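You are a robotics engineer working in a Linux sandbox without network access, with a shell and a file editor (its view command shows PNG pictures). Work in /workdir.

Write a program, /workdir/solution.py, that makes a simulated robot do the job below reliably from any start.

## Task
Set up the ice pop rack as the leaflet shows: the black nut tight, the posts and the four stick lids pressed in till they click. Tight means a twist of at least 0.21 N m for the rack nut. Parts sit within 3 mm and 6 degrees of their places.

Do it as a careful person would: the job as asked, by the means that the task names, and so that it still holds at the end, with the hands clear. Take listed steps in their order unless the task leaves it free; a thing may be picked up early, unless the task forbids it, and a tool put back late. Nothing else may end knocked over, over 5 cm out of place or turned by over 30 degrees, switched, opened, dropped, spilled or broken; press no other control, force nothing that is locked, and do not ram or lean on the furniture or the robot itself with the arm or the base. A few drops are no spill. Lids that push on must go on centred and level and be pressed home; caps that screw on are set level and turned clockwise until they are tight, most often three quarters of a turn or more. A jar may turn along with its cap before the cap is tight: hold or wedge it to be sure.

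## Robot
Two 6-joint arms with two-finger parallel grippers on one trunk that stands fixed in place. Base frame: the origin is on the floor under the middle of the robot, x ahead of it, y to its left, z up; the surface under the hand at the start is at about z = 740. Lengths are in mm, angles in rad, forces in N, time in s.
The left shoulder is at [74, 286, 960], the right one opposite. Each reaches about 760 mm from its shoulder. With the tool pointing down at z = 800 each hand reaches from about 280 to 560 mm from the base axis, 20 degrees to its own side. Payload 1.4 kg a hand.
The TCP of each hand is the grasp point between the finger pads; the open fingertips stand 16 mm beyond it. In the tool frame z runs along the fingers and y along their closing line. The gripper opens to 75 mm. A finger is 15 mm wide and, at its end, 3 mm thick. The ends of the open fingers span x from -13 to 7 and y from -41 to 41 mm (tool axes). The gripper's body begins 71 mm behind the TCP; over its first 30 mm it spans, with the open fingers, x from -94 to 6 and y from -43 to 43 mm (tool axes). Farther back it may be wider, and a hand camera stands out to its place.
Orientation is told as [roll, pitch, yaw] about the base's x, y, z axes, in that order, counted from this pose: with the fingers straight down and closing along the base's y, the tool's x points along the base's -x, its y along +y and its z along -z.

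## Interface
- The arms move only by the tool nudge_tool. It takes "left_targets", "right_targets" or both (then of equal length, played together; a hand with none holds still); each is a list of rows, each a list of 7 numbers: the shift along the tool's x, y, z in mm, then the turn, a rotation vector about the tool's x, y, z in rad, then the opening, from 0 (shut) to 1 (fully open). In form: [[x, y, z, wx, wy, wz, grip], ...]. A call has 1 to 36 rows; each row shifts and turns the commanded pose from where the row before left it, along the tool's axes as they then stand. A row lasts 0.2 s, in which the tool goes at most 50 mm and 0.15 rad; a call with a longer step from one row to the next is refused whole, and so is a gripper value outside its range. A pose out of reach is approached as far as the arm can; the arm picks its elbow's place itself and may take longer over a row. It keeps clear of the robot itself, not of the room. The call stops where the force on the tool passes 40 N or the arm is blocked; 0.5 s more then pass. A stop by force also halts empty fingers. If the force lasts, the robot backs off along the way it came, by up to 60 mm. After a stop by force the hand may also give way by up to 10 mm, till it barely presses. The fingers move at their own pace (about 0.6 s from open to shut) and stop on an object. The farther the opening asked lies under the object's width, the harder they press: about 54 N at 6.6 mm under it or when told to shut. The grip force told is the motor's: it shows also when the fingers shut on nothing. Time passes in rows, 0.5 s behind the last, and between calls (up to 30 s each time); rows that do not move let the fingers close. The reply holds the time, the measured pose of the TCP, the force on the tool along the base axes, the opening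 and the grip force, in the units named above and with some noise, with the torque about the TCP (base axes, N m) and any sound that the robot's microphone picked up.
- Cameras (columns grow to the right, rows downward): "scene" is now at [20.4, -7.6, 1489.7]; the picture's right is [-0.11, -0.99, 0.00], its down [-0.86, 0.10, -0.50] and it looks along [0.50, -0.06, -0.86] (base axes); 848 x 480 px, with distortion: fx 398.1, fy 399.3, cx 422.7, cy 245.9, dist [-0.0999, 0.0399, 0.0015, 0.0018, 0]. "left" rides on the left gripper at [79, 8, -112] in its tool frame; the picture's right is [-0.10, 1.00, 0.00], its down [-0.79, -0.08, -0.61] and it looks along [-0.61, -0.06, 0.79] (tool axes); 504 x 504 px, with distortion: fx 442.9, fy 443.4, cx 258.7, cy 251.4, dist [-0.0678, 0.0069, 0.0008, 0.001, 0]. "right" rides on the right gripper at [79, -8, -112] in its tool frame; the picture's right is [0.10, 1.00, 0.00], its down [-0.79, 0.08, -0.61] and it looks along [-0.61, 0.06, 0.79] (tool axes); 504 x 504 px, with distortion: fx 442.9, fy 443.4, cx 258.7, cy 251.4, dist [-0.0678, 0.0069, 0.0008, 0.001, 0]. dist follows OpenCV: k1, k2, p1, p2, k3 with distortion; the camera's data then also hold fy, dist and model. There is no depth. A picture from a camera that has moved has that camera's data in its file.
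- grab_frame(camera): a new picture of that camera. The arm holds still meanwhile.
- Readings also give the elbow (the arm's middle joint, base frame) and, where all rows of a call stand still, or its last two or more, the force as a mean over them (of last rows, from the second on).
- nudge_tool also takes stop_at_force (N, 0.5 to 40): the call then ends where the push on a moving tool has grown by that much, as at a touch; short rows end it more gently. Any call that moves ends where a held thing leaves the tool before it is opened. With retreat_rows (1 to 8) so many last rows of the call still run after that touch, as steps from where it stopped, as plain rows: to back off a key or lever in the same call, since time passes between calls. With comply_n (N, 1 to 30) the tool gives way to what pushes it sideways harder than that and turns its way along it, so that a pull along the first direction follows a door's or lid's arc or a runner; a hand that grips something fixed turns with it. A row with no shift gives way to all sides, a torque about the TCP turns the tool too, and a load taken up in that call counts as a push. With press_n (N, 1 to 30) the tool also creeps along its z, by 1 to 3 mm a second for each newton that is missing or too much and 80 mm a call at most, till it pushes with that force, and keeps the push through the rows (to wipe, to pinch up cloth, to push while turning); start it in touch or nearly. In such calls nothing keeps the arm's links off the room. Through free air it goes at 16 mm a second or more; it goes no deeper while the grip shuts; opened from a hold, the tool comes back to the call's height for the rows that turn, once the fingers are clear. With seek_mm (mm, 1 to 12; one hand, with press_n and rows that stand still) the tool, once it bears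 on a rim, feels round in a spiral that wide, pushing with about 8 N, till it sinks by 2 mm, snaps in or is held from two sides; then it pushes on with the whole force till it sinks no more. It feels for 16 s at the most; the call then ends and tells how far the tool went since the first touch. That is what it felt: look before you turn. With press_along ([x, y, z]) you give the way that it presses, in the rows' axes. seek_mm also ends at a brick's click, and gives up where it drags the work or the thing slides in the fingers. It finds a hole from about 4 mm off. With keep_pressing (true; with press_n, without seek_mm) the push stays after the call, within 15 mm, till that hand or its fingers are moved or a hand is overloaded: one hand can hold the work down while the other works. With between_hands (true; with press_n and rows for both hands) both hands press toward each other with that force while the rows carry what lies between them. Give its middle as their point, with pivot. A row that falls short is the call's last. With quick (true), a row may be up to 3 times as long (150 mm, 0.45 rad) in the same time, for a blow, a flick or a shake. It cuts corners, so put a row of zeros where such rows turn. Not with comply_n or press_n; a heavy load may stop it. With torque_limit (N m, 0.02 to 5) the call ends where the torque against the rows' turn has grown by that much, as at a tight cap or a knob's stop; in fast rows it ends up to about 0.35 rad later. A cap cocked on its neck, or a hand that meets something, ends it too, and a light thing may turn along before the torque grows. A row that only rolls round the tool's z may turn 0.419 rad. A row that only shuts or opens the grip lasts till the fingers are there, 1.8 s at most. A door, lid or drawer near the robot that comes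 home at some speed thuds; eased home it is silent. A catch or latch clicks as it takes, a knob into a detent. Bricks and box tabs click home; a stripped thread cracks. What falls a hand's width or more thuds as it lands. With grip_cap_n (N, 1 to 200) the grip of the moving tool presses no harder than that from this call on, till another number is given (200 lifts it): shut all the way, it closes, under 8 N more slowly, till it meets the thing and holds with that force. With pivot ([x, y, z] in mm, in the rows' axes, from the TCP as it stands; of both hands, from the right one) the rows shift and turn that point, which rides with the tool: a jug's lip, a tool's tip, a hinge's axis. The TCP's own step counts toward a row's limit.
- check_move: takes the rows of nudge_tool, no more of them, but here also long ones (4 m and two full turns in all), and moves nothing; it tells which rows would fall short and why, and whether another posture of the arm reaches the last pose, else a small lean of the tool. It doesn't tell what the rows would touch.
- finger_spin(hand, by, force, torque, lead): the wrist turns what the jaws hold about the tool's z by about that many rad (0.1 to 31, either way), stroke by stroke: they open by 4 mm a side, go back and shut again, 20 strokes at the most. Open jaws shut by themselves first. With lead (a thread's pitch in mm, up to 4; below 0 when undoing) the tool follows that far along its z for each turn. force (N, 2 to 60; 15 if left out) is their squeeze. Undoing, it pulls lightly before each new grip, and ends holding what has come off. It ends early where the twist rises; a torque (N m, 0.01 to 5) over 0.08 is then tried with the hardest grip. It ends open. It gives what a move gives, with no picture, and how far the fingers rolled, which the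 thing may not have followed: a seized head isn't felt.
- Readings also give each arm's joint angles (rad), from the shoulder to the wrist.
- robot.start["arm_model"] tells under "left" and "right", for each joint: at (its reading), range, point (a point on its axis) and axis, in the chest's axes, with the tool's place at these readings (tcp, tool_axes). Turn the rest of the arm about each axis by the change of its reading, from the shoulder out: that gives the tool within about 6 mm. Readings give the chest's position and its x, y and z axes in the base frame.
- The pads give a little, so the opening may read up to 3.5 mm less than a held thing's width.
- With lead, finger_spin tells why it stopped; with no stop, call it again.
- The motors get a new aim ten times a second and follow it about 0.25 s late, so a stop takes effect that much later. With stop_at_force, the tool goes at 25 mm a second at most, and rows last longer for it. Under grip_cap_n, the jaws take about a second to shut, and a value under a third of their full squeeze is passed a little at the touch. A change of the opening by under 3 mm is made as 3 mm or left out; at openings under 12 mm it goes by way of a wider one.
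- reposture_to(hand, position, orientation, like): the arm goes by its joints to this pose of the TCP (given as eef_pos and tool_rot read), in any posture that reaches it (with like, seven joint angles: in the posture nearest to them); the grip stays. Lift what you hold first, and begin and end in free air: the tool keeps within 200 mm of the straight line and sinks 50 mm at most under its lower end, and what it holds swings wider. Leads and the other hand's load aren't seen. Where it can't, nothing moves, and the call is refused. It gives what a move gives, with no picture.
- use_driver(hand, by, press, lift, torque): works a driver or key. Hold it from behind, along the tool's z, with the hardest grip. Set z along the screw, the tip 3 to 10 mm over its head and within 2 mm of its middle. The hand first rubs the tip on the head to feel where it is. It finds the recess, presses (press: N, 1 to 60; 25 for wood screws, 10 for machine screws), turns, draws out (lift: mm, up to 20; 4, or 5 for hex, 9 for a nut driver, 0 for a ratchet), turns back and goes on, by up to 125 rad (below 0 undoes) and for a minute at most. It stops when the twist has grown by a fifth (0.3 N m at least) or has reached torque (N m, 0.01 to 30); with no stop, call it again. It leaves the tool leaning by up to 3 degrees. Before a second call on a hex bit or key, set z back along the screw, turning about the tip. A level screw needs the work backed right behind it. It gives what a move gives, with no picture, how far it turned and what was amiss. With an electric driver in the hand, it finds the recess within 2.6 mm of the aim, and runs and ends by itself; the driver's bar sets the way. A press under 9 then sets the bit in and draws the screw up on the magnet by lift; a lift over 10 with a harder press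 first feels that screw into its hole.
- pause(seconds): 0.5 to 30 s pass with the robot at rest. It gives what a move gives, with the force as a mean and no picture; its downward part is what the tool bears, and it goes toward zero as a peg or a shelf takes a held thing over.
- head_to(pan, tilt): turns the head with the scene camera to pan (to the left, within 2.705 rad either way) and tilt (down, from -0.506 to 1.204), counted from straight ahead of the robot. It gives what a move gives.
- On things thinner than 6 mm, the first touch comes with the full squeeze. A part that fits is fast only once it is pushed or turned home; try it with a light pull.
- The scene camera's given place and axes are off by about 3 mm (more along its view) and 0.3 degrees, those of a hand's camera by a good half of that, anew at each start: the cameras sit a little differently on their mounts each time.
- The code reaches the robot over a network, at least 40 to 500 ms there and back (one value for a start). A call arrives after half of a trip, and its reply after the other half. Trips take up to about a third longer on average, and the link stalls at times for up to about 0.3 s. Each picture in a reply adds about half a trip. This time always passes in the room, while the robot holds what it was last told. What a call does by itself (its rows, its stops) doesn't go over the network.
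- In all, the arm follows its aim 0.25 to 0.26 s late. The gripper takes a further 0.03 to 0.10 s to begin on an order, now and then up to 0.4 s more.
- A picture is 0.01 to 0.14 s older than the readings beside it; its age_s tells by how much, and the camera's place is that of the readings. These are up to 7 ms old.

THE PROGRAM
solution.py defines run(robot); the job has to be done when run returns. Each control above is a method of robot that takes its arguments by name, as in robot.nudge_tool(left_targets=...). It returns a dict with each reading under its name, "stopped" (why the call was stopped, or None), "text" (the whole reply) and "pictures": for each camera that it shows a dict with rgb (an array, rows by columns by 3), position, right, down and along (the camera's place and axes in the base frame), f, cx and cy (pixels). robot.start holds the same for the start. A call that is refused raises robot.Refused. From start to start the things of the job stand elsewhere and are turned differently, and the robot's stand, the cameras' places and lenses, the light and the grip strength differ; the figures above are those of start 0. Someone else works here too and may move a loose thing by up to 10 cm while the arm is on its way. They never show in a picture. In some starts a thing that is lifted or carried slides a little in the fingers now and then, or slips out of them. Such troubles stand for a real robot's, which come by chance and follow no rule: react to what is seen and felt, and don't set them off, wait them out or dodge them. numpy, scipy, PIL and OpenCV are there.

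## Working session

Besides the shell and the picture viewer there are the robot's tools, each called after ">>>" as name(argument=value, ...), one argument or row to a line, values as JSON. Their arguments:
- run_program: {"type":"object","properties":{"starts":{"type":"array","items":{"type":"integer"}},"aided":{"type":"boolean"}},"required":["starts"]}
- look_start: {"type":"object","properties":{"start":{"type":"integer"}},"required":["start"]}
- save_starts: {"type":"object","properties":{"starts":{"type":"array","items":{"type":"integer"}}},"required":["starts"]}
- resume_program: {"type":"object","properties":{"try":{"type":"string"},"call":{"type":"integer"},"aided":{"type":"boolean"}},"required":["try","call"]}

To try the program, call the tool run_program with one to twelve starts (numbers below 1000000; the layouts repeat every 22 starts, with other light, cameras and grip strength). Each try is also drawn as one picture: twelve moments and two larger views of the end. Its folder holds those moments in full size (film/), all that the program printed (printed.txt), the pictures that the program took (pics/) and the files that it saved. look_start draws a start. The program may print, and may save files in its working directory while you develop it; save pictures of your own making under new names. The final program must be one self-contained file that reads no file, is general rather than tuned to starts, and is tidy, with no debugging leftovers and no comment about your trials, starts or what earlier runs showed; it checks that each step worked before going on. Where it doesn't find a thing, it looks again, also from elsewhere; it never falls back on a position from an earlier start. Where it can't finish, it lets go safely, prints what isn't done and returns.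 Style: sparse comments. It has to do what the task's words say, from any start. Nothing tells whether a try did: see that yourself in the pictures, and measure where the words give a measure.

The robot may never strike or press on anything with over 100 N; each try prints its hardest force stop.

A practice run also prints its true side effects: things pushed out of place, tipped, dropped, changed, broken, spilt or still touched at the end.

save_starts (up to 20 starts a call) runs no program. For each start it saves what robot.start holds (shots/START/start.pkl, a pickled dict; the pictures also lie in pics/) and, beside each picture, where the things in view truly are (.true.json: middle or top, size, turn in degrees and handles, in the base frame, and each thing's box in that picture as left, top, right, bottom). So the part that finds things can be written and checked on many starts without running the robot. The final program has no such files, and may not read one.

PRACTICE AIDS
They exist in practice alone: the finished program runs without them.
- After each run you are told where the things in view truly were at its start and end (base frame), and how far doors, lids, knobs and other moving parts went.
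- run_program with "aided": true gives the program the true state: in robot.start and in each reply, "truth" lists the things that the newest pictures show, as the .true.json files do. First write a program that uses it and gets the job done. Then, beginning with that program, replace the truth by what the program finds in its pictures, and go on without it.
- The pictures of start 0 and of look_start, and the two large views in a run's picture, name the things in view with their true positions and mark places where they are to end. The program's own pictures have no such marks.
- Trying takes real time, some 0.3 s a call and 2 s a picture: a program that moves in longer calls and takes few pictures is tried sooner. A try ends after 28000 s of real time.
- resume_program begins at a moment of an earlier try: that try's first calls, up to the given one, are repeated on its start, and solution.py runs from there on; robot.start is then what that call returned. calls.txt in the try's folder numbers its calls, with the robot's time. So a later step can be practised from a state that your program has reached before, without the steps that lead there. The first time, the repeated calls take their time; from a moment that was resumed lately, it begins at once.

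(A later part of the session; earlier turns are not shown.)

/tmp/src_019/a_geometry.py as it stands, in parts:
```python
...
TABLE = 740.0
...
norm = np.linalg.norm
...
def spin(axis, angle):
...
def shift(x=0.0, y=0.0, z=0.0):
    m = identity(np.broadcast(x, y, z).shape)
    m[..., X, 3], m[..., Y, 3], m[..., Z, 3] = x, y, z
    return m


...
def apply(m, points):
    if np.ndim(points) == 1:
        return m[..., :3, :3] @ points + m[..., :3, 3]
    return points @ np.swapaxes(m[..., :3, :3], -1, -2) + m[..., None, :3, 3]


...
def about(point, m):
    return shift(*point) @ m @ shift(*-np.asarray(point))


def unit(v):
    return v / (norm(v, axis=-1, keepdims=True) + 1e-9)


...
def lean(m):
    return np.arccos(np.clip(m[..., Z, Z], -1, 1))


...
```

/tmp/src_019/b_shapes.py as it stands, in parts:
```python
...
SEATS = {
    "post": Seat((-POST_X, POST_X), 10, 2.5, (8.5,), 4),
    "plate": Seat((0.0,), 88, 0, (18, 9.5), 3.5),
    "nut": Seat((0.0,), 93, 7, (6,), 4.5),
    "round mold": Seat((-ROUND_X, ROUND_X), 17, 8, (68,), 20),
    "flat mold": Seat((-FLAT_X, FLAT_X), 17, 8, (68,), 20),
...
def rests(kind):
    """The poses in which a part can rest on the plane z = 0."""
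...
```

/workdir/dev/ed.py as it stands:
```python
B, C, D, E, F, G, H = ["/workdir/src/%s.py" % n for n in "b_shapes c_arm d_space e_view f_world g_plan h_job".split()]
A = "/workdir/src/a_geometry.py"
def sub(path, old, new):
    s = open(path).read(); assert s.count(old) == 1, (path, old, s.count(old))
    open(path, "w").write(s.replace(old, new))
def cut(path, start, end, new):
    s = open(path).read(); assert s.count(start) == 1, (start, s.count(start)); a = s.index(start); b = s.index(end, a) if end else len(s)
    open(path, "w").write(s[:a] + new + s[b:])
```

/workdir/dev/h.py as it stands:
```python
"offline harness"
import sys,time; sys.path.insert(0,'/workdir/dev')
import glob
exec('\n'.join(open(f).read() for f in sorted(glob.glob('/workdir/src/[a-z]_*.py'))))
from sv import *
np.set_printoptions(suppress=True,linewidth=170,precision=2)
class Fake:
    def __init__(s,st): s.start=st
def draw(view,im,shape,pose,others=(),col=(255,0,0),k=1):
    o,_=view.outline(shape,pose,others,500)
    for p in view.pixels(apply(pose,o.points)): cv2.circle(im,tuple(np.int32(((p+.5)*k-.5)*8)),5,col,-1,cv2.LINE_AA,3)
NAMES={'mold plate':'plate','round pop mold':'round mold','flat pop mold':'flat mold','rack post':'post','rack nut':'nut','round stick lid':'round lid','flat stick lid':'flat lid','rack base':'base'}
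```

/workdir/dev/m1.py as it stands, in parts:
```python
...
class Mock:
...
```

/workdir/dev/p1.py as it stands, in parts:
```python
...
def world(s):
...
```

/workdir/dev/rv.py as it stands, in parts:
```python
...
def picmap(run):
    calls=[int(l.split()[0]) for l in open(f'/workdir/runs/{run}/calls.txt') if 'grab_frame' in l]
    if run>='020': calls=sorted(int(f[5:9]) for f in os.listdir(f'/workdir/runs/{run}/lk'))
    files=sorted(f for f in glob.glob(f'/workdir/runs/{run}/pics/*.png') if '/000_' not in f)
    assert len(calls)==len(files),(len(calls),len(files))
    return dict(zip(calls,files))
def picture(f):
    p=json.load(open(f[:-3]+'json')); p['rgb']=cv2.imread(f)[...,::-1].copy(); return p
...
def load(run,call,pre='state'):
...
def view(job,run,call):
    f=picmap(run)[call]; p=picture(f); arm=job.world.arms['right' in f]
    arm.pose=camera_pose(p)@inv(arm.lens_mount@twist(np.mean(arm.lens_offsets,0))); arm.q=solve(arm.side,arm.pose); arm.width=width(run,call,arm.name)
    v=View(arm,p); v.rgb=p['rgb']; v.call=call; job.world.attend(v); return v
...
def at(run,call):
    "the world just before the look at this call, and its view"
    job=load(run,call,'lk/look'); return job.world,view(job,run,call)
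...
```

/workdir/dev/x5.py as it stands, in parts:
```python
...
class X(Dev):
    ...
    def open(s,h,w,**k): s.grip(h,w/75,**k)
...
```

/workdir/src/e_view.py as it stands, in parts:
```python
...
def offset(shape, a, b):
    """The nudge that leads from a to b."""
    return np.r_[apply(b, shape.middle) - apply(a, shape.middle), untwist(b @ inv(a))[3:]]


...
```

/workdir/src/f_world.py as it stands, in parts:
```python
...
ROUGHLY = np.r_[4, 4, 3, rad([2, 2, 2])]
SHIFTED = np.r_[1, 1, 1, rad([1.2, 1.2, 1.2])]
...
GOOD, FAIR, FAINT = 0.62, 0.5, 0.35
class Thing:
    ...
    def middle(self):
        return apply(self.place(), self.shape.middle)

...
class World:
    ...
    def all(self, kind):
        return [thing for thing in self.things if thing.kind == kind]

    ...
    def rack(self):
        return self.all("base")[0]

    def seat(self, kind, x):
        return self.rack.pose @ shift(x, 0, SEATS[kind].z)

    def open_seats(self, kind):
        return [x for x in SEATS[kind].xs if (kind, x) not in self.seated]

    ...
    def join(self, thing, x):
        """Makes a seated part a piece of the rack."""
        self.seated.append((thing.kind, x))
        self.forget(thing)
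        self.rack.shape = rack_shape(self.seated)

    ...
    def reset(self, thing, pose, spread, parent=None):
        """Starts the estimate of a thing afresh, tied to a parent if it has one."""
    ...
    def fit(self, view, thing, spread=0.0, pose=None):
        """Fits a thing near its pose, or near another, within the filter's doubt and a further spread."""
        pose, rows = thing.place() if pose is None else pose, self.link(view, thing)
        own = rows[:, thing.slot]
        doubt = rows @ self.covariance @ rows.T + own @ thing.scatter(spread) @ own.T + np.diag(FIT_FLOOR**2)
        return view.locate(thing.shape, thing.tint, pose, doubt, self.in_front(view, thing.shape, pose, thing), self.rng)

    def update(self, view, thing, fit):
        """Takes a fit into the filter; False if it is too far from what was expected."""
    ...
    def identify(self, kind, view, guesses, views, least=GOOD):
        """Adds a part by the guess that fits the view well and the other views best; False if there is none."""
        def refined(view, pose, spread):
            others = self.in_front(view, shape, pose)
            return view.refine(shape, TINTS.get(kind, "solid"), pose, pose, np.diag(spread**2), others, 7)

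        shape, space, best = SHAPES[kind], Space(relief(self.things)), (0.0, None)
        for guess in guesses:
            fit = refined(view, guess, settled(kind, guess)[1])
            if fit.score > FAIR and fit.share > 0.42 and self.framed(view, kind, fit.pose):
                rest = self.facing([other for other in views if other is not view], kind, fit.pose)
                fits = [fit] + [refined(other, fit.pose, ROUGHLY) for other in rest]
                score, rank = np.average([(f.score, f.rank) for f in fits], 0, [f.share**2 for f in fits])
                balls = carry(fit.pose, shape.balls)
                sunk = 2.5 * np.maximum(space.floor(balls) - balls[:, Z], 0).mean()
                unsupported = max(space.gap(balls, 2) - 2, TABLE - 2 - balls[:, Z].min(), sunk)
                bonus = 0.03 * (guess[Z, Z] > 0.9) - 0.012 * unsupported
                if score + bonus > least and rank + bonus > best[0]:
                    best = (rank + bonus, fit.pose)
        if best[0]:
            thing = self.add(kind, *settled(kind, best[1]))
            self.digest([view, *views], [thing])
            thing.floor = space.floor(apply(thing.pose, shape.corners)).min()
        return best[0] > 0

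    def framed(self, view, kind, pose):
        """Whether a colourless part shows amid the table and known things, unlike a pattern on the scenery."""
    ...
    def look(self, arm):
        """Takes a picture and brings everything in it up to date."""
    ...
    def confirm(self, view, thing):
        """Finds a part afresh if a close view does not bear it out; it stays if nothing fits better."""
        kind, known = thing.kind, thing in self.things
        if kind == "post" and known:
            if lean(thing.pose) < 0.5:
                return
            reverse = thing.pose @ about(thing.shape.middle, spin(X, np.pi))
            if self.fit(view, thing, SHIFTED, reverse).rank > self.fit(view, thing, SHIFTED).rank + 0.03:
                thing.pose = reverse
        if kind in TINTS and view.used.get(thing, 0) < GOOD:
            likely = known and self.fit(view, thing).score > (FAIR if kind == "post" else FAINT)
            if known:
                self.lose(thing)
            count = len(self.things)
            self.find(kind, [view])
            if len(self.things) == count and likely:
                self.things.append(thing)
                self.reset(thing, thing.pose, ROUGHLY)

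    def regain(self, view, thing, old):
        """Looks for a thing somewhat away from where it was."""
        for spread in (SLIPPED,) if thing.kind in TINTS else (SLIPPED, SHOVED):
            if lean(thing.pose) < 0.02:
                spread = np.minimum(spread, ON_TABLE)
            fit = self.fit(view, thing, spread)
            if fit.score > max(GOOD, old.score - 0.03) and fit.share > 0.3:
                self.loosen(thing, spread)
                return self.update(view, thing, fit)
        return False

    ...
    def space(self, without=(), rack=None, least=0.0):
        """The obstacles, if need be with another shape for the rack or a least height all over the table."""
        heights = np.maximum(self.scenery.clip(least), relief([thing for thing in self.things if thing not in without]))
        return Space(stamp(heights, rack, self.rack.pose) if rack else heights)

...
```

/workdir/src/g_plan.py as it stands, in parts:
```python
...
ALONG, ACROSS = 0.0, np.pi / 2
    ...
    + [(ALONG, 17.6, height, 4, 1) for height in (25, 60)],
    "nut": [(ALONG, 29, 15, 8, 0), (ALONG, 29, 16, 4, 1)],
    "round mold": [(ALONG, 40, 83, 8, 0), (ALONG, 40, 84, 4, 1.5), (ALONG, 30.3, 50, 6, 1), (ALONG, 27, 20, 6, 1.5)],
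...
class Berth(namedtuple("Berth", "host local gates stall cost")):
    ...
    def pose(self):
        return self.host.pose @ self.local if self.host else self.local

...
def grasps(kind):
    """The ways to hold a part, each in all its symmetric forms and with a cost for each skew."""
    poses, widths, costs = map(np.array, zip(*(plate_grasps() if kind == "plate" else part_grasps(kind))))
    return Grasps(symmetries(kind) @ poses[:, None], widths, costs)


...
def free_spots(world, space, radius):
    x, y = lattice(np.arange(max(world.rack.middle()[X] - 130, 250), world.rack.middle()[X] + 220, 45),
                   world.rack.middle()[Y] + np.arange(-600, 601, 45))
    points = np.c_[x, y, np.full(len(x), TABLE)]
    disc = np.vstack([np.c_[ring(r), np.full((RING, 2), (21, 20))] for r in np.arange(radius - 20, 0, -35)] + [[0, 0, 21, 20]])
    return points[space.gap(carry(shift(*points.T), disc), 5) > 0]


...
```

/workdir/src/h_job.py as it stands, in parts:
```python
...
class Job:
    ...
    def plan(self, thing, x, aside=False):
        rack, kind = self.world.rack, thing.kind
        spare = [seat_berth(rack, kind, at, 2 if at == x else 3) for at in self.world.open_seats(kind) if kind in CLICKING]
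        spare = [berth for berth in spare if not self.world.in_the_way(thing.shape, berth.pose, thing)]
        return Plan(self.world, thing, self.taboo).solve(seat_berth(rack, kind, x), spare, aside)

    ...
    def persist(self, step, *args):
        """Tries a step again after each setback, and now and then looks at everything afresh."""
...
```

View /tmp/m.png

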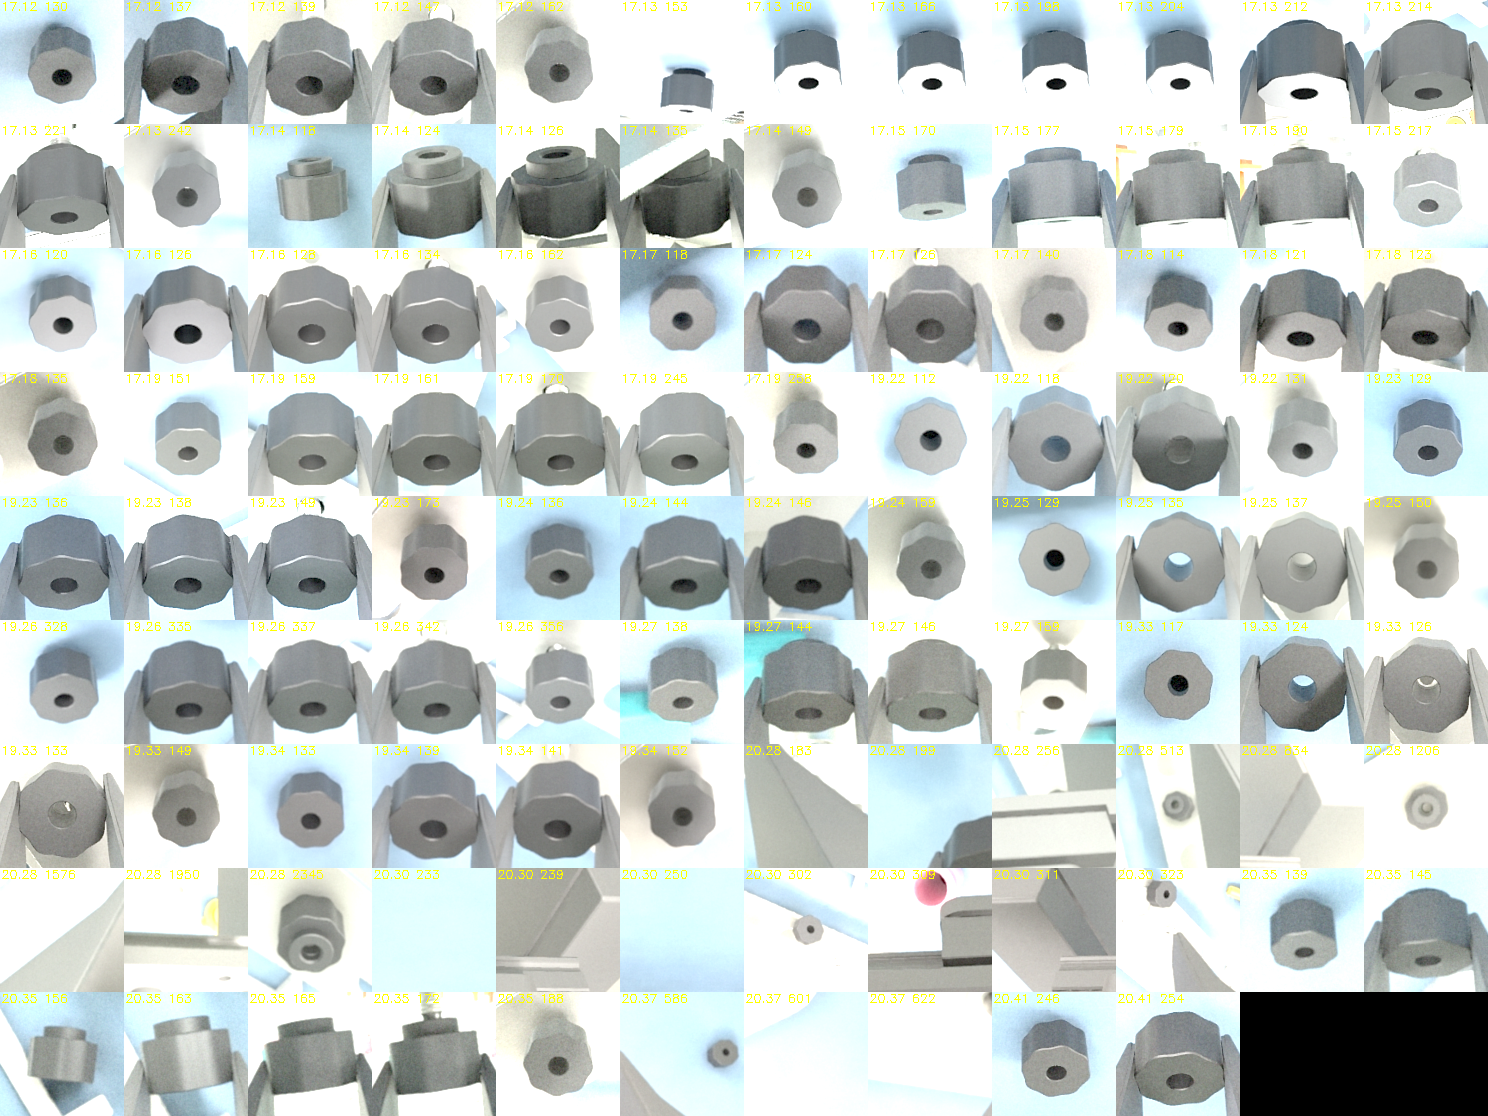

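```bash
cd /workdir/dev; ls ../runs/020_start28/pics/*.png | head -40 | xargs -n1 basename | tr '\n' ' '; python - <<'EOF'
from ed import *
sub('/workdir/dev/rv.py','''    files=sorted(f for f in glob.glob(f'/workdir/runs/{run}/pics/*.png') if '/000_' not in f)
''','''    files=sorted((f for f in glob.glob(f'/workdir/runs/{run}/pics/*.png') if '/000_' not in f),key=lambda f:int(os.path.basename(f).split('_')[0]))
''')
EOF
time python n1.py | grep ^020
```

```text
000_left.png 000_right.png 000_scene.png 004_left.png 006_left.png 009_left.png 011_left.png 014_left.png 016_left.png 021_right.png 023_right.png 026_right.png 028_right.png 031_right.png 034_right.png 039_left.png 046_left.png 049_left.png 059_left.png 067_left.png 070_left.png 088_left.png 095_left.png 101_left.png 103_left.png 106_left.png 109_right.png 117_right.png 120_right.png 126_right.png 1273_left.png 140_left.png 149_left.png 1648_left.png 166_right.png 176_right.png 183_right.png 185_right.png 189_left.png 198_left.png 020_start28 183 pick      l  0 0.84/0.82/1.00 0.58/0.48/1.00 d +0.34
020_start28 190 pick held l  0 0.88/0.80/0.61 0.59/0.46/0.73 d +0.34
020_start28 199 pick      l  0 0.76/0.77/0.57 0.82/0.76/0.58 d +0.01
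020_start28 206 pick held l  0 0.71/0.73/0.52 0.84/0.75/0.57 d -0.02
020_start28 208 pick held l  0 0.70/0.74/0.64 0.82/0.71/0.75 d +0.02
020_start28 217 pick held l  0 0.70/0.74/0.64 0.82/0.72/0.75 d +0.02
020_start28 256 screw      l  1 0.77/0.75/1.00 0.83/0.76/1.00 d -0.01
020_start28 513 screw      l  1 0.78/0.75/1.00 0.83/0.74/1.00 d +0.01
020_start28 834 screw      l  0 0.78/0.75/1.00 0.82/0.71/0.81 d +0.04
020_start28 1206 screw      l  1 0.77/0.75/1.00 0.82/0.72/0.82 d +0.02
020_start28 1576 screw      l  1 0.77/0.74/1.00 0.82/0.71/0.81 d +0.03
020_start28 1950 screw      l  1 0.78/0.76/1.00 0.83/0.74/0.91 d +0.01
020_start28 2345 screw      l  0 0.80/0.77/1.00 0.83/0.72/0.81 d +0.06
020_start30 233 pick      l  0 0.92/0.87/1.00 0.65/0.53/1.00 d +0.34
020_start30 239 pick held l  0 0.95/0.90/0.69 0.66/0.54/0.74 d +0.36
020_start30 250 pick      l112 0.21/0.26/1.00 0.19/0.29/1.00 d -0.03
020_start30 302 pick      l  0 0.86/0.84/1.00 0.66/0.57/1.00 d +0.27
020_start30 309 pick held l  0 0.93/0.86/0.61 0.53/0.43/0.70 d +0.43
020_start30 311 pick held l  0 0.93/0.86/0.62 0.55/0.44/0.71 d +0.42
020_start30 323 screw      l  0 0.87/0.84/1.00 0.65/0.56/1.00 d +0.29
020_start35 139 pick      l  0 0.91/0.89/1.00 0.70/0.62/1.00 d +0.27
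020_start35 145 pick held l  2 0.91/0.85/0.64 0.54/0.43/0.72 d +0.41
020_start35 156 pick      l 89 0.83/0.79/1.00 0.64/0.68/1.00 d +0.10
020_start35 163 pick held l 88 0.86/0.83/0.69 0.49/0.55/0.70 d +0.28
020_start35 165 pick held l  1 0.95/0.90/0.68 0.55/0.62/0.68 d +0.29
020_start35 172 pick held l  1 0.91/0.87/0.68 0.61/0.67/0.68 d +0.20
020_start35 188 screw      l  0 0.79/0.74/1.00 0.63/0.47/1.00 d +0.27
020_start37 586 pick      l  0 0.91/0.88/1.00 0.59/0.56/1.00 d +0.32
020_start37 592 pick held l  1 0.90/0.89/0.69 0.61/0.48/0.76 d +0.41
020_start37 601 pick      l  0 0.88/0.86/1.00 0.64/0.57/1.00 d +0.29
020_start37 608 pick held l  1 0.93/0.86/0.69 0.58/0.52/0.76 d +0.34
020_start37 610 pick held l  1 0.93/0.85/0.69 0.56/0.47/0.77 d +0.38
020_start37 622 screw      l  1 0.90/0.86/1.00 0.70/0.59/1.00 d +0.27
020_start41 246 pick      l  0 0.92/0.90/1.00 0.72/0.63/1.00 d +0.28
020_start41 254 pick held l  1 0.94/0.90/0.62 0.65/0.53/0.72 d +0.37
real	1m17.197s
user	1m32.310s
sys	0m2.018s
```

```bash
cd /workdir/dev; cat m1.py; cat par.sh; cat ed.py
```

```text
# kinematic mock: exercises the job logic without vision
from p1 import *
import types,pickle
class Mock:
    class Refused(Exception): pass
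    def __init__(s,st):
        s.start=st; s.r={k:v for k,v in st.items() if k!='pictures'}; s.t=0; s.calls=0; s.turned=0; s.gap=(1e9,); s.press=0; s.carry=[]
        s.pose={n:Arm(s,n).pose for n in('left','right')}
    def nudge_tool(s,left_targets=None,right_targets=None,**k):
        n='left' if left_targets else 'right'; rows=np.array(left_targets or right_targets); a=s.job.world.arms[n=='right']; r=s.r
        assert len(rows)<=36 and norm(rows[:,:3],axis=1).max()<=50 and norm(rows[:,3:6],axis=1).max()<=.15,rows
        for row in rows:
            s.pose[n]=s.pose[n]@twist(row[:6]); q=solve(a.side,s.pose[n])
            if a.held:
                p=apply(a.tool(q)@a.held.pose,a.held.shape.middle); s.carry.append((a.held.kind,*(p-s.job.world.rack.middle())[:2],p[2]-740,norm(row[:3])))
            if slack(q)<-.03: print('LIMIT',n,q,[f.name for f in traceback.extract_stack()[-6:-2]])
        P=s.pose[n]; r[n+'_eef_pos']=P[:3,3]; r[n+'_tool_rot']=Rotation.from_matrix(P[:3,:3]@DOWN[:3,:3]).as_euler('xyz')
        r[n+'_grip_width']=rows[-1,6]*75 or s.width-1.2; r['stopped']=None; r['text']=''; r[n+'_ft_force']=[0,0,0]
        if 'press' in [f.name for f in traceback.extract_stack()]: r['text']='heard: snap'
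        tight='tighten' in [f.name for f in traceback.extract_stack()]
        if 'torque_limit' in k or tight:
            s.turned+=norm(rows[:,3:6],axis=1).sum()
            if s.turned>37.5 and not tight: r['stopped']='torque'
        r[n+'_torque']=[0,0,max(s.turned-37.5,0)*.5*tight]
        if 'screw' in [f.name for f in traceback.extract_stack()] and not rows[-1,6]: r[n+'_grip_width']=28.6
        s.t+=.2*len(rows)+.8; s.calls+=1
        return r
import traceback
def look(self,arm):
    self.robot.t+=.4; self.robot.looks+=1; return types.SimpleNamespace(used={t:.9 for t in self.things})
World.look=look; Arm.wiggle=lambda self: 0
_pick=Job.pick; _put=Job.put; _drive=Job.drive;_rec=Job.install
def pick(self,plan):
    self.world.robot.width=plan.width; OUT.append('%s %s%s%.0f'%(plan.thing.kind.replace('round ','r').replace('flat ','f'),plan.arm.name[0].upper(),'~'*int(plan.skew>0),np.degrees(np.arccos(-plan.grasp[2,2])))); _pick(self,plan)
def install(self,kind):
    try: _rec(self,kind)
    except Setback as e: OUT.append('!!'+str(e)); raise
Job.pick=pick; Job.install=install
if __name__=='__main__':
  for s in map(int,sys.argv[1:]):
    w=world(s); w.seated=[]; m=Mock(w.robot.start); m.looks=0; job=m.job=Job(m); w.robot=m; job.world=w; OUT=[]; t0=time.time()
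    for a in w.arms: a.robot=m
    job.survey=lambda:None
    try: job.work(); job.park()
    except Exception as e: OUT.append('FAIL '+repr(e))
    print(s,'rss',__import__('resource').getrusage(0).ru_maxrss//1024,'cpu %.0f sim %.0f calls %d looks %d'%(time.time()-t0,m.t,m.calls,m.looks),', '.join(OUT),flush=True); pickle.dump(m.carry,open('/tmp/carry%d.pkl'%s,'wb'))
export OMP_NUM_THREADS=1 OPENBLAS_NUM_THREADS=1
python $1 0 1 2 3 4 5 6 7 8 9 > o0.txt 2>&1 & python $1 10 11 12 13 14 15 16 17 18 19 > o1.txt 2>&1; wait; cat o0.txt o1.txt
B, C, D, E, F, G, H = ["/workdir/src/%s.py" % n for n in "b_shapes c_arm d_space e_view f_world g_plan h_job".split()]
A = "/workdir/src/a_geometry.py"
def sub(path, old, new):
    s = open(path).read(); assert s.count(old) == 1, (path, old, s.count(old))
    open(path, "w").write(s.replace(old, new))
def cut(path, start, end, new):
    s = open(path).read(); assert s.count(start) == 1, (start, s.count(start)); a = s.index(start); b = s.index(end, a) if end else len(s)
    open(path, "w").write(s[:a] + new + s[b:])
```

```bash
cd /workdir/dev; cat > /tmp/e1.py <<'EOF'
from ed import *
sub(F,'''        if kind == "post" and known:
            if lean(thing.pose) < 0.5:
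                return
            reverse = thing.pose @ about(thing.shape.middle, spin(X, np.pi))
            if self.fit(view, thing, SHIFTED, reverse).rank > self.fit(view, thing, SHIFTED).rank + 0.03:
                thing.pose = reverse
''','''        if known and kind == "post" and lean(thing.pose) < 0.5:
            return
        if known and kind in ("post", "nut"):
            self.turn_round(view, thing)
''')
sub(F,'''    def regain(self''','''    def turn_round(self, view, thing):
        """Turns a post or the nut end for end if it fits better so; a hub that shows is easily overlooked."""
        reverse = thing.pose @ about(thing.shape.middle, spin(X, np.pi))
        spread, margin = SHIFTED, 0.03
        if thing.kind == "nut":
            spread, margin = ROUGHLY, 0.16 * unit(thing.middle() - view.eye) @ thing.pose[:3, Z]
        old, new = (self.fit(view, thing, spread, pose) for pose in (thing.pose, reverse))
        if new.score > FAINT and new.rank > old.rank + margin:
            self.reset(thing, reverse, ROUGHLY)
            self.update(view, thing, new)

    def regain(self''')
sub(F,'''            if fit.score > FAIR and fit.share > 0.42 and self.framed(view, kind, fit.pose):
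''','''            new = all(norm(offset(shape, thing.pose, fit.pose)[:3]) > 10 for thing in self.all(kind))
            if new and fit.score > FAIR and fit.share > 0.42 and self.framed(view, kind, fit.pose):
''')
EOF
PYTHONPATH=. python /tmp/e1.py; cat p1.py | head -40
cat > n2.py <<'EOF'
"nut: confirm on all close looks, starting from either way up"
from rv import *
bad=0
for run,call,what in pickle.load(open('/tmp/nutcases.pkl','rb')):
  res=[]
  for flip in (0,1):
    try: w,v=at(run,call)
    except FileNotFoundError: continue
    arm=v.arm
    if not w.all('nut') or w.all('nut')[0].holder: continue
    t=w.all('nut')[0]; w.things=[x for x in w.things if x.kind!='nut' or x is t]; z0=t.pose[:3,Z].copy()
    if flip: t.pose=t.pose@about([0,0,13.5],spin(X,np.pi))
    arm.picture=lambda: picture(picmap(run)[call])
    v2=w.look(arm); w.confirm(v2,t)
    t2=w.all('nut')[0] if w.all('nut') else None
    res.append('none' if not t2 else '%s %+.1f z%.1f s%.2f'%('same' if t2 is t else 'new ',t2.pose[:3,Z]@z0,t2.middle()[Z],v2.used.get(t2,0)))
  if res: print(run,call,what,' | '.join(res),flush=True)
EOF
time python n2.py
```

```text
# offline planner check on the surveyed worlds (cached)
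from v2 import *
import os,h
def world(s):
    f=f'/workdir/dev/w{s}.pkl'; st,_=survey(s); w=World(Fake(st))
    if not os.path.exists(f):
        w,views=load(s)
        for kind in ('base','mold board','lid board','plate'): w.find_flat(kind,views)
        w.digest(views,w.things)
        for kind in list(TINTS)[:-1]: w.find(kind,views)
        w.map_scenery(views)
        pickle.dump(([(t.kind,t.pose) for t in w.things],[a.error for a in w.arms],np.float16(w.scenery-740)),open(f,'wb')); w=World(Fake(st))
    T,E,sc=pickle.load(open(f,'rb')); w.scenery=np.float32(sc)+740
    for a,e in zip(w.arms,E): a.error=e
    for k,p in T: w.add(k,p,ROUGHLY)
    for at in HOLDERS: w.add('post',w.all('mold board')[0].pose@shift(*at,9.4),ROUGHLY)
    w.add('plate rest',w.all('plate')[0].pose@shift(z=-REST),ROUGHLY)
    return w
def journey(w,thing,x,spare,aside=False):
    out=''; rack=w.all('base')[0]
    for hop in range(5):
        p=Plan(w,thing,seat_berth(rack,thing.kind,x),spare,[],aside)
        if np.isinf(p.cost): return out+'FAIL',False
        tool=thing.pose@p.grasp; old=thing.pose; thing.pose=inv(p.grasp); thing.holder=p.arm
        b,final=p.berth_for(p.arm); thing.holder=None; thing.pose=b.pose
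        out+='%s%s%.0f(%.1f)>%s '%(p.arm.name[0].upper(),'~'*int(p.skew[0,0]*p.skew[1,1]<.99)+('%.0f:'%p.width if thing.kind=='plate' else ''),np.degrees(np.arccos(-p.grasp[2,2])),p.cost,'' if final else b.host.kind[:4] if b.host else 'lie' if lean(b.pose)>.1 else 'stand')
        if final or aside: return out,True
    return out+'LOOP',False
if __name__=='__main__':
  for s in map(int,sys.argv[1:]):
    w=world(s); rack=w.all('base')[0]; t0=time.time(); L=[]
    for kind,seat in SEATS.items():
        if kind in('post','plate'):
            o=rack if kind=='post' else w.all('plate')[0]
            for t in w.in_the_way(o.shape,o.pose,o): L.append('clear %s %s'%(t.kind,journey(w,t,SEATS[t.kind].xs[0],[],True)[0]))
        xs=list(seat.xs)
        while xs:
            sp=lambda x:[seat_berth(rack,kind,o,3) for o in xs if o!=x]
            C={x:min([(Plan(w,t,seat_berth(rack,kind,x),sp(x),[]).cost,i) for i,t in enumerate(w.all(kind))]) for x in xs}
            x=max(xs,key=lambda x:C[x]); t=w.all(kind)[C[x][1]]
017_start12 130 pick same +1.0 z751.8 s0.84 | same +1.0 z754.6 s0.83
017_start12 162 screw same +1.0 z851.0 s0.85 | same +1.0 z853.4 s0.85
017_start13 153 pick none | none
017_start13 160 pick same +1.0 z753.0 s0.74 | same +1.0 z755.0 s0.74
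017_start13 166 pick same +1.0 z753.1 s0.73 | same +1.0 z754.8 s0.74
017_start13 198 pick same +1.0 z751.4 s0.71 | same +1.0 z753.3 s0.73
017_start13 204 pick same +1.0 z751.9 s0.74 | same +1.0 z754.0 s0.75
017_start13 242 screw same +1.0 z851.6 s0.81 | same +1.0 z854.0 s0.81
017_start14 118 pick same +1.0 z753.3 s0.78 | same +1.0 z752.7 s0.83
017_start14 149 screw same +1.0 z851.3 s0.82 | same +1.0 z853.7 s0.82
017_start15 170 pick same +1.0 z749.9 s0.93 | same +1.0 z750.7 s0.93
017_start15 217 screw same +1.0 z851.0 s0.91 | same +1.0 z852.4 s0.91
017_start16 120 pick same +1.0 z750.0 s0.87 | same +1.0 z752.7 s0.88
017_start16 162 screw same +1.0 z851.2 s0.91 | same +1.0 z853.3 s0.91
017_start17 118 pick same +1.0 z750.2 s0.84 | same +1.0 z753.0 s0.84
017_start17 140 screw same +1.0 z851.4 s0.83 | same +1.0 z853.8 s0.83
017_start18 114 pick same +1.0 z750.9 s0.84 | same +1.0 z753.2 s0.85
017_start18 135 screw same +1.0 z851.5 s0.85 | same +1.0 z853.9 s0.85
017_start19 151 pick same +1.0 z750.4 s0.92 | same +1.0 z751.8 s0.93
017_start19 258 screw same +1.0 z850.8 s0.87 | same +1.0 z852.7 s0.87
019_start22 112 pick same +1.0 z750.6 s0.78 | same +1.0 z754.6 s0.79
019_start22 131 screw same +1.0 z851.2 s0.85 | same +1.0 z853.2 s0.85
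019_start23 129 pick same +1.0 z751.0 s0.82 | same +1.0 z752.9 s0.81
019_start23 173 screw same +1.0 z851.1 s0.86 | same +1.0 z853.1 s0.86
019_start24 136 pick same +1.0 z749.6 s0.80 | same +1.0 z751.3 s0.78
019_start24 159 screw same +1.0 z850.9 s0.83 | same +1.0 z853.3 s0.83
019_start25 129 pick same +1.0 z750.3 s0.86 | same +1.0 z754.5 s0.87
019_start25 150 screw same +1.0 z850.8 s0.83 | same +1.0 z853.1 s0.83
019_start26 328 pick same +1.0 z751.2 s0.72 | same +1.0 z752.9 s0.72
019_start26 356 screw same +1.0 z850.8 s0.89 | same +1.0 z851.9 s0.89
019_start27 138 pick same +1.0 z749.1 s0.86 | same +1.0 z750.8 s0.86
019_start27 159 screw same +1.0 z851.0 s0.88 | same +1.0 z852.1 s0.88
019_start33 117 pick same +1.0 z750.5 s0.88 | same +1.0 z754.8 s0.90
019_start33 149 screw same +1.0 z851.3 s0.81 | same +1.0 z853.8 s0.81
019_start34 133 pick same +1.0 z751.1 s0.90 | same +1.0 z753.0 s0.90
019_start34 152 screw same +1.0 z850.8 s0.82 | same +1.0 z853.0 s0.82
020_start28 183 pick same +1.0 z750.5 s0.83 | same +1.0 z752.5 s0.84
020_start28 199 pick same -1.0 z748.4 s0.81 | same -1.0 z752.1 s0.80
020_start28 256 screw same -1.0 z845.3 s0.83 | same -1.0 z850.4 s0.80
020_start28 513 screw same -1.0 z843.0 s0.83 | same -1.0 z846.5 s0.82
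020_start28 834 screw same -1.0 z842.2 s0.83 | same -1.0 z845.6 s0.82
020_start28 1206 screw same -1.0 z843.4 s0.82 | same -1.0 z846.5 s0.81
020_start28 1576 screw same -1.0 z843.3 s0.82 | same -1.0 z846.6 s0.81
020_start28 1950 screw same -1.0 z843.1 s0.82 | same -1.0 z846.3 s0.82
020_start28 2345 screw same -1.0 z842.0 s0.83 | same -1.0 z845.3 s0.83
020_start30 233 pick same +1.0 z758.6 s0.91 | same +1.0 z759.5 s0.92
020_start30 250 pick none | none
020_start30 302 pick same +1.0 z843.6 s0.86 | same +1.0 z845.5 s0.86
020_start30 323 screw same +1.0 z851.1 s0.87 | same +1.0 z852.4 s0.89
020_start35 139 pick same +1.0 z750.6 s0.91 | same +1.0 z751.5 s0.91
020_start35 156 pick same +1.0 z755.3 s0.81 | same +1.0 z754.8 s0.82
020_start35 188 screw same +1.0 z851.6 s0.80 | same +1.0 z854.2 s0.79
020_start37 586 pick same +1.0 z749.5 s0.90 | same +1.0 z750.0 s0.90
020_start37 601 pick same +1.0 z748.0 s0.89 | same +1.0 z749.1 s0.88
020_start37 622 screw same +1.0 z850.1 s0.90 | same +1.0 z851.1 s0.90
020_start41 246 pick same +1.0 z751.0 s0.92 | same +1.0 z752.4 s0.92
real	1m14.872s
user	1m35.255s
sys	0m0.914s
```

```bash
cd /workdir/dev; cat > m3.py <<'EOF'
"mock: nut upside down on the table / on the stud"
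from m1 import *
import m1
for s in map(int,sys.argv[1:]):
  for where in ('table','stud'):
    w=world(s); w.seated=[]; m=Mock(w.robot.start); m.looks=0; job=m.job=Job(m); w.robot=m; job.world=w; m1.OUT=OUT=[]; t0=time.time()
    for a in w.arms: a.robot=m
    job.survey=lambda:None
    for kind in ('post','post','plate'): w.join(w.all(kind)[0],w.open_seats(kind)[0])
    nut=w.all('nut')[0]
    nut.pose=(shift(*nut.middle()[:2],TABLE+22) if where=='table' else w.rack.pose@shift(z=93+22))@spin(X,np.pi)
    job.screw=lambda nut: (w.reset(nut,w.seat('nut',0.),ROUGHLY),w.arms[0])[1]
    try: job.persist(job.install,'nut')
    except Exception as e: OUT.append('FAIL '+repr(e))
    print(s,where,'cpu %.0f'%(time.time()-t0),', '.join(OUT)[:200],flush=True)
EOF
time sh par.sh m3.py
```

```text
0 table cpu 3 !!the nut cannot be brought to its place, !!the nut cannot be brought to its place, !!the nut cannot be brought to its place, !!the nut cannot be brought to its place, !!the nut cannot be brought to i
0 stud cpu 3 !!the nut cannot be brought to its place, !!the nut cannot be brought to its place, !!the nut cannot be brought to its place, !!the nut cannot be brought to its place, !!the nut cannot be brought to i
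1 table cpu 4 fmold L0, !!the nut cannot be brought to its place, !!the nut cannot be brought to its place, !!the nut cannot be brought to its place, !!the nut cannot be brought to its place, !!the nut cannot be br
1 stud cpu 3 !!the nut cannot be brought to its place, !!the nut cannot be brought to its place, !!the nut cannot be brought to its place, !!the nut cannot be brought to its place, !!the nut cannot be brought to i
2 table cpu 2 !!the nut cannot be brought to its place, !!the nut cannot be brought to its place, !!the nut cannot be brought to its place, !!the nut cannot be brought to its place, !!the nut cannot be brought to i
2 stud cpu 3 !!the nut cannot be brought to its place, !!the nut cannot be brought to its place, !!the nut cannot be brought to its place, !!the nut cannot be brought to its place, !!the nut cannot be brought to i
3 table cpu 3 !!the nut cannot be brought to its place, !!the nut cannot be brought to its place, !!the nut cannot be brought to its place, !!the nut cannot be brought to its place, !!the nut cannot be brought to i
3 stud cpu 3 !!the nut cannot be brought to its place, !!the nut cannot be brought to its place, !!the nut cannot be brought to its place, !!the nut cannot be brought to its place, !!the nut cannot be brought to i
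4 table cpu 3 !!the nut cannot be brought to its place, !!the nut cannot be brought to its place, !!the nut cannot be brought to its place, !!the nut cannot be brought to its place, !!the nut cannot be brought to i
4 stud cpu 3 !!the nut cannot be brought to its place, !!the nut cannot be brought to its place, !!the nut cannot be brought to its place, !!the nut cannot be brought to its place, !!the nut cannot be brought to i
5 table cpu 4 fmold L70, !!the nut cannot be brought to its place, !!the nut cannot be brought to its place, !!the nut cannot be brought to its place, !!the nut cannot be brought to its place, !!the nut cannot be b
5 stud cpu 3 !!the nut cannot be brought to its place, !!the nut cannot be brought to its place, !!the nut cannot be brought to its place, !!the nut cannot be brought to its place, !!the nut cannot be brought to i
6 table cpu 145 rmold L10, rmold L10, rmold L10, rmold L10, rmold L10, rmold L10, rmold L10, rmold L10, !!the nut cannot be brought to its place, rmold L10, rmold L10, rmold L10, rmold L10, rmold L10, rmold L10, rmol
6 stud cpu 3 !!the nut cannot be brought to its place, !!the nut cannot be brought to its place, !!the nut cannot be brought to its place, !!the nut cannot be brought to its place, !!the nut cannot be brought to i
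7 table cpu 5 rmold R0, !!the nut cannot be brought to its place, !!the nut cannot be brought to its place, !!the nut cannot be brought to its place, !!the nut cannot be brought to its place, !!the nut cannot be br
7 stud cpu 3 !!the nut cannot be brought to its place, !!the nut cannot be brought to its place, !!the nut cannot be brought to its place, !!the nut cannot be brought to its place, !!the nut cannot be brought to i
8 table cpu 4 fmold L0, !!the nut cannot be brought to its place, !!the nut cannot be brought to its place, !!the nut cannot be brought to its place, !!the nut cannot be brought to its place, !!the nut cannot be br
8 stud cpu 3 !!the nut cannot be brought to its place, !!the nut cannot be brought to its place, !!the nut cannot be brought to its place, !!the nut cannot be brought to its place, !!the nut cannot be brought to i
9 table cpu 5 rmold R10, !!the nut cannot be brought to its place, !!the nut cannot be brought to its place, !!the nut cannot be brought to its place, !!the nut cannot be brought to its place, !!the nut cannot be b
9 stud cpu 3 !!the nut cannot be brought to its place, !!the nut cannot be brought to its place, !!the nut cannot be brought to its place, !!the nut cannot be brought to its place, !!the nut cannot be brought to i
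10 table cpu 3 !!the nut cannot be brought to its place, !!the nut cannot be brought to its place, !!the nut cannot be brought to its place, !!the nut cannot be brought to its place, !!the nut cannot be brought to i
10 stud cpu 3 !!the nut cannot be brought to its place, !!the nut cannot be brought to its place, !!the nut cannot be brought to its place, !!the nut cannot be brought to its place, !!the nut cannot be brought to i
11 table cpu 170 fmold L0, fmold L0, fmold L0, fmold L0, fmold L0, fmold L0, fmold L0, fmold L0, !!the nut cannot be brought to its place, fmold L0, fmold L0, fmold L0, fmold L0, fmold L0, fmold L0, fmold L0, fmold L0
11 stud cpu 3 !!the nut cannot be brought to its place, !!the nut cannot be brought to its place, !!the nut cannot be brought to its place, !!the nut cannot be brought to its place, !!the nut cannot be brought to i
12 table cpu 3 !!the nut cannot be brought to its place, !!the nut cannot be brought to its place, !!the nut cannot be brought to its place, !!the nut cannot be brought to its place, !!the nut cannot be brought to i
12 stud cpu 3 !!the nut cannot be brought to its place, !!the nut cannot be brought to its place, !!the nut cannot be brought to its place, !!the nut cannot be brought to its place, !!the nut cannot be brought to i
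13 table cpu 3 !!the nut cannot be brought to its place, !!the nut cannot be brought to its place, !!the nut cannot be brought to its place, !!the nut cannot be brought to its place, !!the nut cannot be brought to i
13 stud cpu 3 !!the nut cannot be brought to its place, !!the nut cannot be brought to its place, !!the nut cannot be brought to its place, !!the nut cannot be brought to its place, !!the nut cannot be brought to i
14 table cpu 3 !!the nut cannot be brought to its place, !!the nut cannot be brought to its place, !!the nut cannot be brought to its place, !!the nut cannot be brought to its place, !!the nut cannot be brought to i
14 stud cpu 3 !!the nut cannot be brought to its place, !!the nut cannot be brought to its place, !!the nut cannot be brought to its place, !!the nut cannot be brought to its place, !!the nut cannot be brought to i
15 table cpu 1 !!the nut cannot be brought to its place, !!the nut cannot be brought to its place, !!the nut cannot be brought to its place, !!the nut cannot be brought to its place, !!the nut cannot be brought to i
15 stud cpu 3 !!the nut cannot be brought to its place, !!the nut cannot be brought to its place, !!the nut cannot be brought to its place, !!the nut cannot be brought to its place, !!the nut cannot be brought to i
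16 table cpu 148 rmold L0, rmold L0, rmold L0, rmold L0, rmold L0, rmold L0, rmold L0, rmold L0, !!the nut cannot be brought to its place, rmold L0, rmold L0, rmold L0, rmold L0, rmold L0, rmold L0, rmold L0, rmold L0
16 stud cpu 3 !!the nut cannot be brought to its place, !!the nut cannot be brought to its place, !!the nut cannot be brought to its place, !!the nut cannot be brought to its place, !!the nut cannot be brought to i
17 table cpu 3 !!the nut cannot be brought to its place, !!the nut cannot be brought to its place, !!the nut cannot be brought to its place, !!the nut cannot be brought to its place, !!the nut cannot be brought to i
17 stud cpu 3 !!the nut cannot be brought to its place, !!the nut cannot be brought to its place, !!the nut cannot be brought to its place, !!the nut cannot be brought to its place, !!the nut cannot be brought to i
18 table cpu 5 fmold L0, !!the nut cannot be brought to its place, !!the nut cannot be brought to its place, !!the nut cannot be brought to its place, !!the nut cannot be brought to its place, !!the nut cannot be br
18 stud cpu 3 !!the nut cannot be brought to its place, !!the nut cannot be brought to its place, !!the nut cannot be brought to its place, !!the nut cannot be brought to its place, !!the nut cannot be brought to i
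19 table cpu 4 rmold L0, !!the nut cannot be brought to its place, !!the nut cannot be brought to its place, !!the nut cannot be brought to its place, !!the nut cannot be brought to its place, !!the nut cannot be br
19 stud cpu 3 !!the nut cannot be brought to its place, !!the nut cannot be brought to its place, !!the nut cannot be brought to its place, !!the nut cannot be brought to its place, !!the nut cannot be brought to i
real	6m16.836s
user	9m34.717s
sys	0m2.669s
```

```bash
cd /workdir/dev; cat > /tmp/e1.py <<'EOF'
from ed import *
sub(G,'''(ALONG, 29, 16, 4, 1)],''','''(ALONG, 29, 16, 4, 1), (ALONG, 29, 10, 6, 1.5)],''')
EOF
PYTHONPATH=. python /tmp/e1.py
cat > m4.py <<'EOF'
"planner: every rest of every kind at random free spots"
from m1 import *
rng=np.random.default_rng(int(sys.argv[1]))
for s in map(int,sys.argv[1::3]):
  w=world(s); w.seated=[]; m=Mock(w.robot.start); job=m.job=Job(m); job.world=w
  for kind,seat in SEATS.items():
    if kind!='plate':
      t=w.all(kind)[0]; spots=free_spots(w,w.space([t]),60); old=t.pose
      for rest in rests(kind):
        out=[]
        for k in range(4):
            spot=spots[rng.integers(len(spots))]
            t.pose=shift(*spot)@spin(Z,rng.uniform(0,6.3))@shift(*apply(rest,t.shape.middle)*[-1,-1,0])@rest
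            c=job.plan(t,seat.xs[0]).cost
            out.append('%.0f'%c if np.isfinite(c) else 'INF(%.0f,%.0f)'%tuple(spot[:2]))
        print(s,kind,'l%.0f x%.1f'%(np.degrees(lean(rest)),rest[Z,X]),*out,flush=True)
      t.pose=old
    for x in seat.xs: w.join(w.all(kind)[0],x)
EOF
export OMP_NUM_THREADS=1 OPENBLAS_NUM_THREADS=1; (python m4.py 0 0 0 5 > o0.txt 2>&1 & python m4.py 13 0 0 16 > o1.txt 2>&1; wait; paste o0.txt o1.txt | column -t -s$'\t')
```

```text
bash: column: command not found
```

```bash
cd /workdir/dev; paste o0.txt o1.txt | expand -t 70
```

```text
0 post l90 x-1.0 7 21 14 15                                           13 post l90 x-1.0 15 21 15 15
0 nut l180 x0.0 INF(379,376) INF(424,421) INF(379,466) INF(604,331)   13 nut l180 x0.0 INF(430,-660) INF(430,-660) INF(250,375) INF(565,420)
0 nut l0 x0.0 0 0 0 0                                                 13 nut l0 x0.0 0 0 0 0
0 nut l90 x-1.0 8 3 3 5                                               13 nut l90 x-1.0 4 9 1 8
0 round mold l180 x0.0 9 9 10 9                                       13 round mold l180 x0.0 10 10 9 9
0 round mold l0 x0.0 0 0 0 0                                          13 round mold l0 x0.0 0 0 0 0
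0 round mold l84 x-1.0 1 8 6 3                                        13 round mold l84 x-1.0 2 6 6 2
0 flat mold l180 x0.0 13 10 12 20                                     13 flat mold l180 x0.0 17 19 17 11
0 flat mold l0 x0.0 0 0 0 0                                           13 flat mold l0 x0.0 0 0 0 0
0 flat mold l85 x-1.0 6 4 12 7                                        13 flat mold l85 x-1.0 1 3 4 8
0 flat mold l180 x0.0 13 13 11 13                                     13 flat mold l180 x0.0 13 20 12 20
0 flat mold l0 x0.0 1 0 0 0                                           13 flat mold l0 x0.0 0 0 0 0
0 flat mold l85 x-0.0 11 4 2 11                                       13 flat mold l85 x-0.0 11 4 4 7
0 round lid l110 x-0.9 3 4 3 5                                        13 round lid l110 x-0.9 6 3 6 5
0 round lid l73 x-1.0 3 3 4 3                                         13 round lid l73 x-1.0 3 2 2 5
0 flat lid l107 x-1.0 11 14 11 14                                     13 flat lid l107 x-1.0 11 10 10 12
0 flat lid l76 x-1.0 4 12 11 11                                       13 flat lid l76 x-1.0 12 4 4 12
0 flat lid l112 x-0.0 24 15 5 23                                      13 flat lid l112 x-0.0 4 21 19 24
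0 flat lid l180 x0.0 13 14 13 14                                      13 flat lid l180 x0.0 11 11 11 11
0 flat lid l71 x-0.0 4 3 3 5                                          13 flat lid l71 x-0.0 4 4 4 13
5 post l90 x-1.0 11 24 11 21                                          16 post l90 x-1.0 15 10 6 10
5 nut l180 x0.0 INF(484,-609) INF(709,-519) INF(664,471) INF(529,-609)                                                                      16 nut l180 x0.0 INF(605,486) INF(605,486) INF(290,-504) INF(425,-549)
5 nut l0 x0.0 0 0 0 0                                                 16 nut l0 x0.0 0 0 0 0
5 nut l90 x-1.0 5 12 9 10                                             16 nut l90 x-1.0 1 9 1 0
5 round mold l180 x0.0 10 11 10 10                                    16 round mold l180 x0.0 10 9 9 9
5 round mold l0 x0.0 0 0 0 1                                          16 round mold l0 x0.0 0 0 0 0
5 round mold l84 x-1.0 9 14 2 3                                       16 round mold l84 x-1.0 8 2 2 4
5 flat mold l180 x0.0 11 19 17 11                                     16 flat mold l180 x0.0 11 11 15 11
5 flat mold l0 x0.0 0 3 2 3                                           16 flat mold l0 x0.0 0 0 0 0
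5 flat mold l85 x-1.0 8 INF(709,-519) 8 INF(709,426)                  16 flat mold l85 x-1.0 6 9 4 4
5 flat mold l180 x0.0 11 17 14 17                                     16 flat mold l180 x0.0 18 18 INF(380,-279) 12
5 flat mold l0 x0.0 2 1 2 1                                           16 flat mold l0 x0.0 0 0 0 0
5 flat mold l85 x-0.0 INF(664,-429) INF(574,516) 4 INF(619,-564)      16 flat mold l85 x-0.0 4 3 4 3
5 round lid l110 x-0.9 8 14 7 5                                       16 round lid l110 x-0.9 12 6 11 3
5 round lid l73 x-1.0 5 6 4 4                                         16 round lid l73 x-1.0 2 2 3 4
5 flat lid l107 x-1.0 7 14 14 23                                      16 flat lid l107 x-1.0 7 14 14 8
5 flat lid l76 x-1.0 5 INF(709,-609) 13 24                            16 flat lid l76 x-1.0 6 6 3 10
5 flat lid l112 x-0.0 23 13 INF(619,426) 14                           16 flat lid l112 x-0.0 11 14 4 25
5 flat lid l180 x0.0 14 14 17 17                                      16 flat lid l180 x0.0 14 14 15 14
5 flat lid l71 x-0.0 9 4 7 INF(664,-249)                              16 flat lid l71 x-0.0 2 2 2 9
```

```bash
cd /workdir/dev; cat > /tmp/t.py <<'EOF'
import sys; sys.path.insert(0,'/workdir/dev')
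from m1 import *
w=world(0); w.seated=[]; m=Mock(w.robot.start); job=m.job=Job(m); job.world=w
for kind in ('post','post','plate'): w.join(w.all(kind)[0],w.open_seats(kind)[0])
t=w.all('nut')[0]; t.pose=shift(379,376,762)@spin(X,np.pi)
p=job.plan(t,0.); g=grasps('nut')
for c in range(len(g.poses)):
    P=g.poses[c,0]; tip=apply(P,np.array([0,0,16.]))
    print(c,'pitch %.0f'%np.degrees(np.arctan2(-P[X,Z],-P[Z,Z])),tip.round(1),p.picks[0,:,c].min(),p.picks[:,:,c].min())
print(len(p.berths),p.to_go)
EOF
python /tmp/t.py | awk '{print}' | grep -v "inf inf"; python /tmp/t.py | grep -c inf
```

```text
62 pitch -150 [ 3.   0.  15.2] 1.5 1.5
90 pitch 130 [-4.6  0.  13.9] 4.0 4.0
91 pitch 140 [-3.9  0.  14.6] 4.0 4.0
92 pitch 150 [-3.   0.  15.2] 1.5 1.5
322 [ 0.    4.52  4.52  4.52  4.52  4.56  4.35  3.77  3.89  3.02  3.14  3.6   3.06  4.47  4.58  4.71  3.14  3.96  3.14  3.14  3.06  3.89 15.64  8.37  7.81  7.81  7.81  7.81
  7.81  8.32 15.62 15.89 15.89 15.89  8.56  8.12  8.32  7.81  8.56  7.96  7.81  7.96  8.44  8.74  9.23  9.06 16.49 15.99  8.56  8.1   8.1  14.86 15.72 14.86  8.74  8.55
  8.56 11.06 16.37 15.28  8.56  8.1   8.1  14.86 11.34 11.06  9.09  7.81  8.56 15.77 16.37 15.23  8.56  8.37  8.1  14.86 11.67 10.46  8.55  7.81  8.56 15.07 16.37 15.23
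  9.96  9.96 15.   14.86 15.72 10.46  7.96  7.81  8.55 14.86  8.12  8.32  8.12  8.12  8.12  8.39 15.49 15.23 10.79  8.27  8.32  8.32 15.72  9.02  7.65  7.65  7.65  7.65
  7.65  8.18 15.42 15.72 15.72 15.72  8.36  7.6   7.57  7.06  7.06  7.06  7.06  7.06  7.81  8.55 14.87 14.87  7.57  7.57  7.37  7.37  7.37  7.98 14.25  9.95  7.94  7.5
  7.57  7.8   7.65  7.68  7.65  7.45  7.45  7.44 14.34  9.47  8.18  7.44  7.45  7.65 14.97  8.62  7.05  7.05  6.9   6.9   6.9   6.9  14.18 14.97 14.97 14.97  8.    7.06
  8.71 10.12  6.31  6.31  6.31  6.31  6.82  7.53 14.12 14.12  9.04  7.13  6.9   6.7   6.7   6.69  7.91  7.62  6.77  6.77  7.13  9.04 15.97   inf  8.86  7.65  7.65  7.65
  7.65   inf 16.33 15.84 15.72 15.72 14.36  7.13  7.13  6.7   6.7   6.69  6.77  6.77  6.77  6.9  13.81 14.36 15.97   inf   inf  7.65  7.65  7.65  7.65   inf   inf 15.97
 15.97 15.97 15.97   inf   inf   inf  7.65  7.65  7.65   inf   inf   inf 15.97 15.97 16.18   inf   inf   inf  9.15  7.65  7.65   inf   inf   inf 20.97 15.97 15.11 15.11
 15.11 15.11  9.79  7.44  7.44  9.29 14.34  9.29 14.82 15.11 15.58   inf   inf   inf   inf  6.9   6.9    inf   inf   inf   inf 15.82 14.63 15.65   inf   inf  6.46  6.46
  6.31  6.92   inf   inf 14.63 14.63 15.23 15.57   inf   inf  6.31 10.12  6.91  7.31   inf   inf 14.63 15.23 14.27 14.27 14.27   inf  9.06  8.46  8.46  9.06  6.69   inf
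 14.27 14.27 14.36 14.36 14.36   inf  6.77  6.69  8.54 13.59  8.54   inf 14.36 14.36]
95
```

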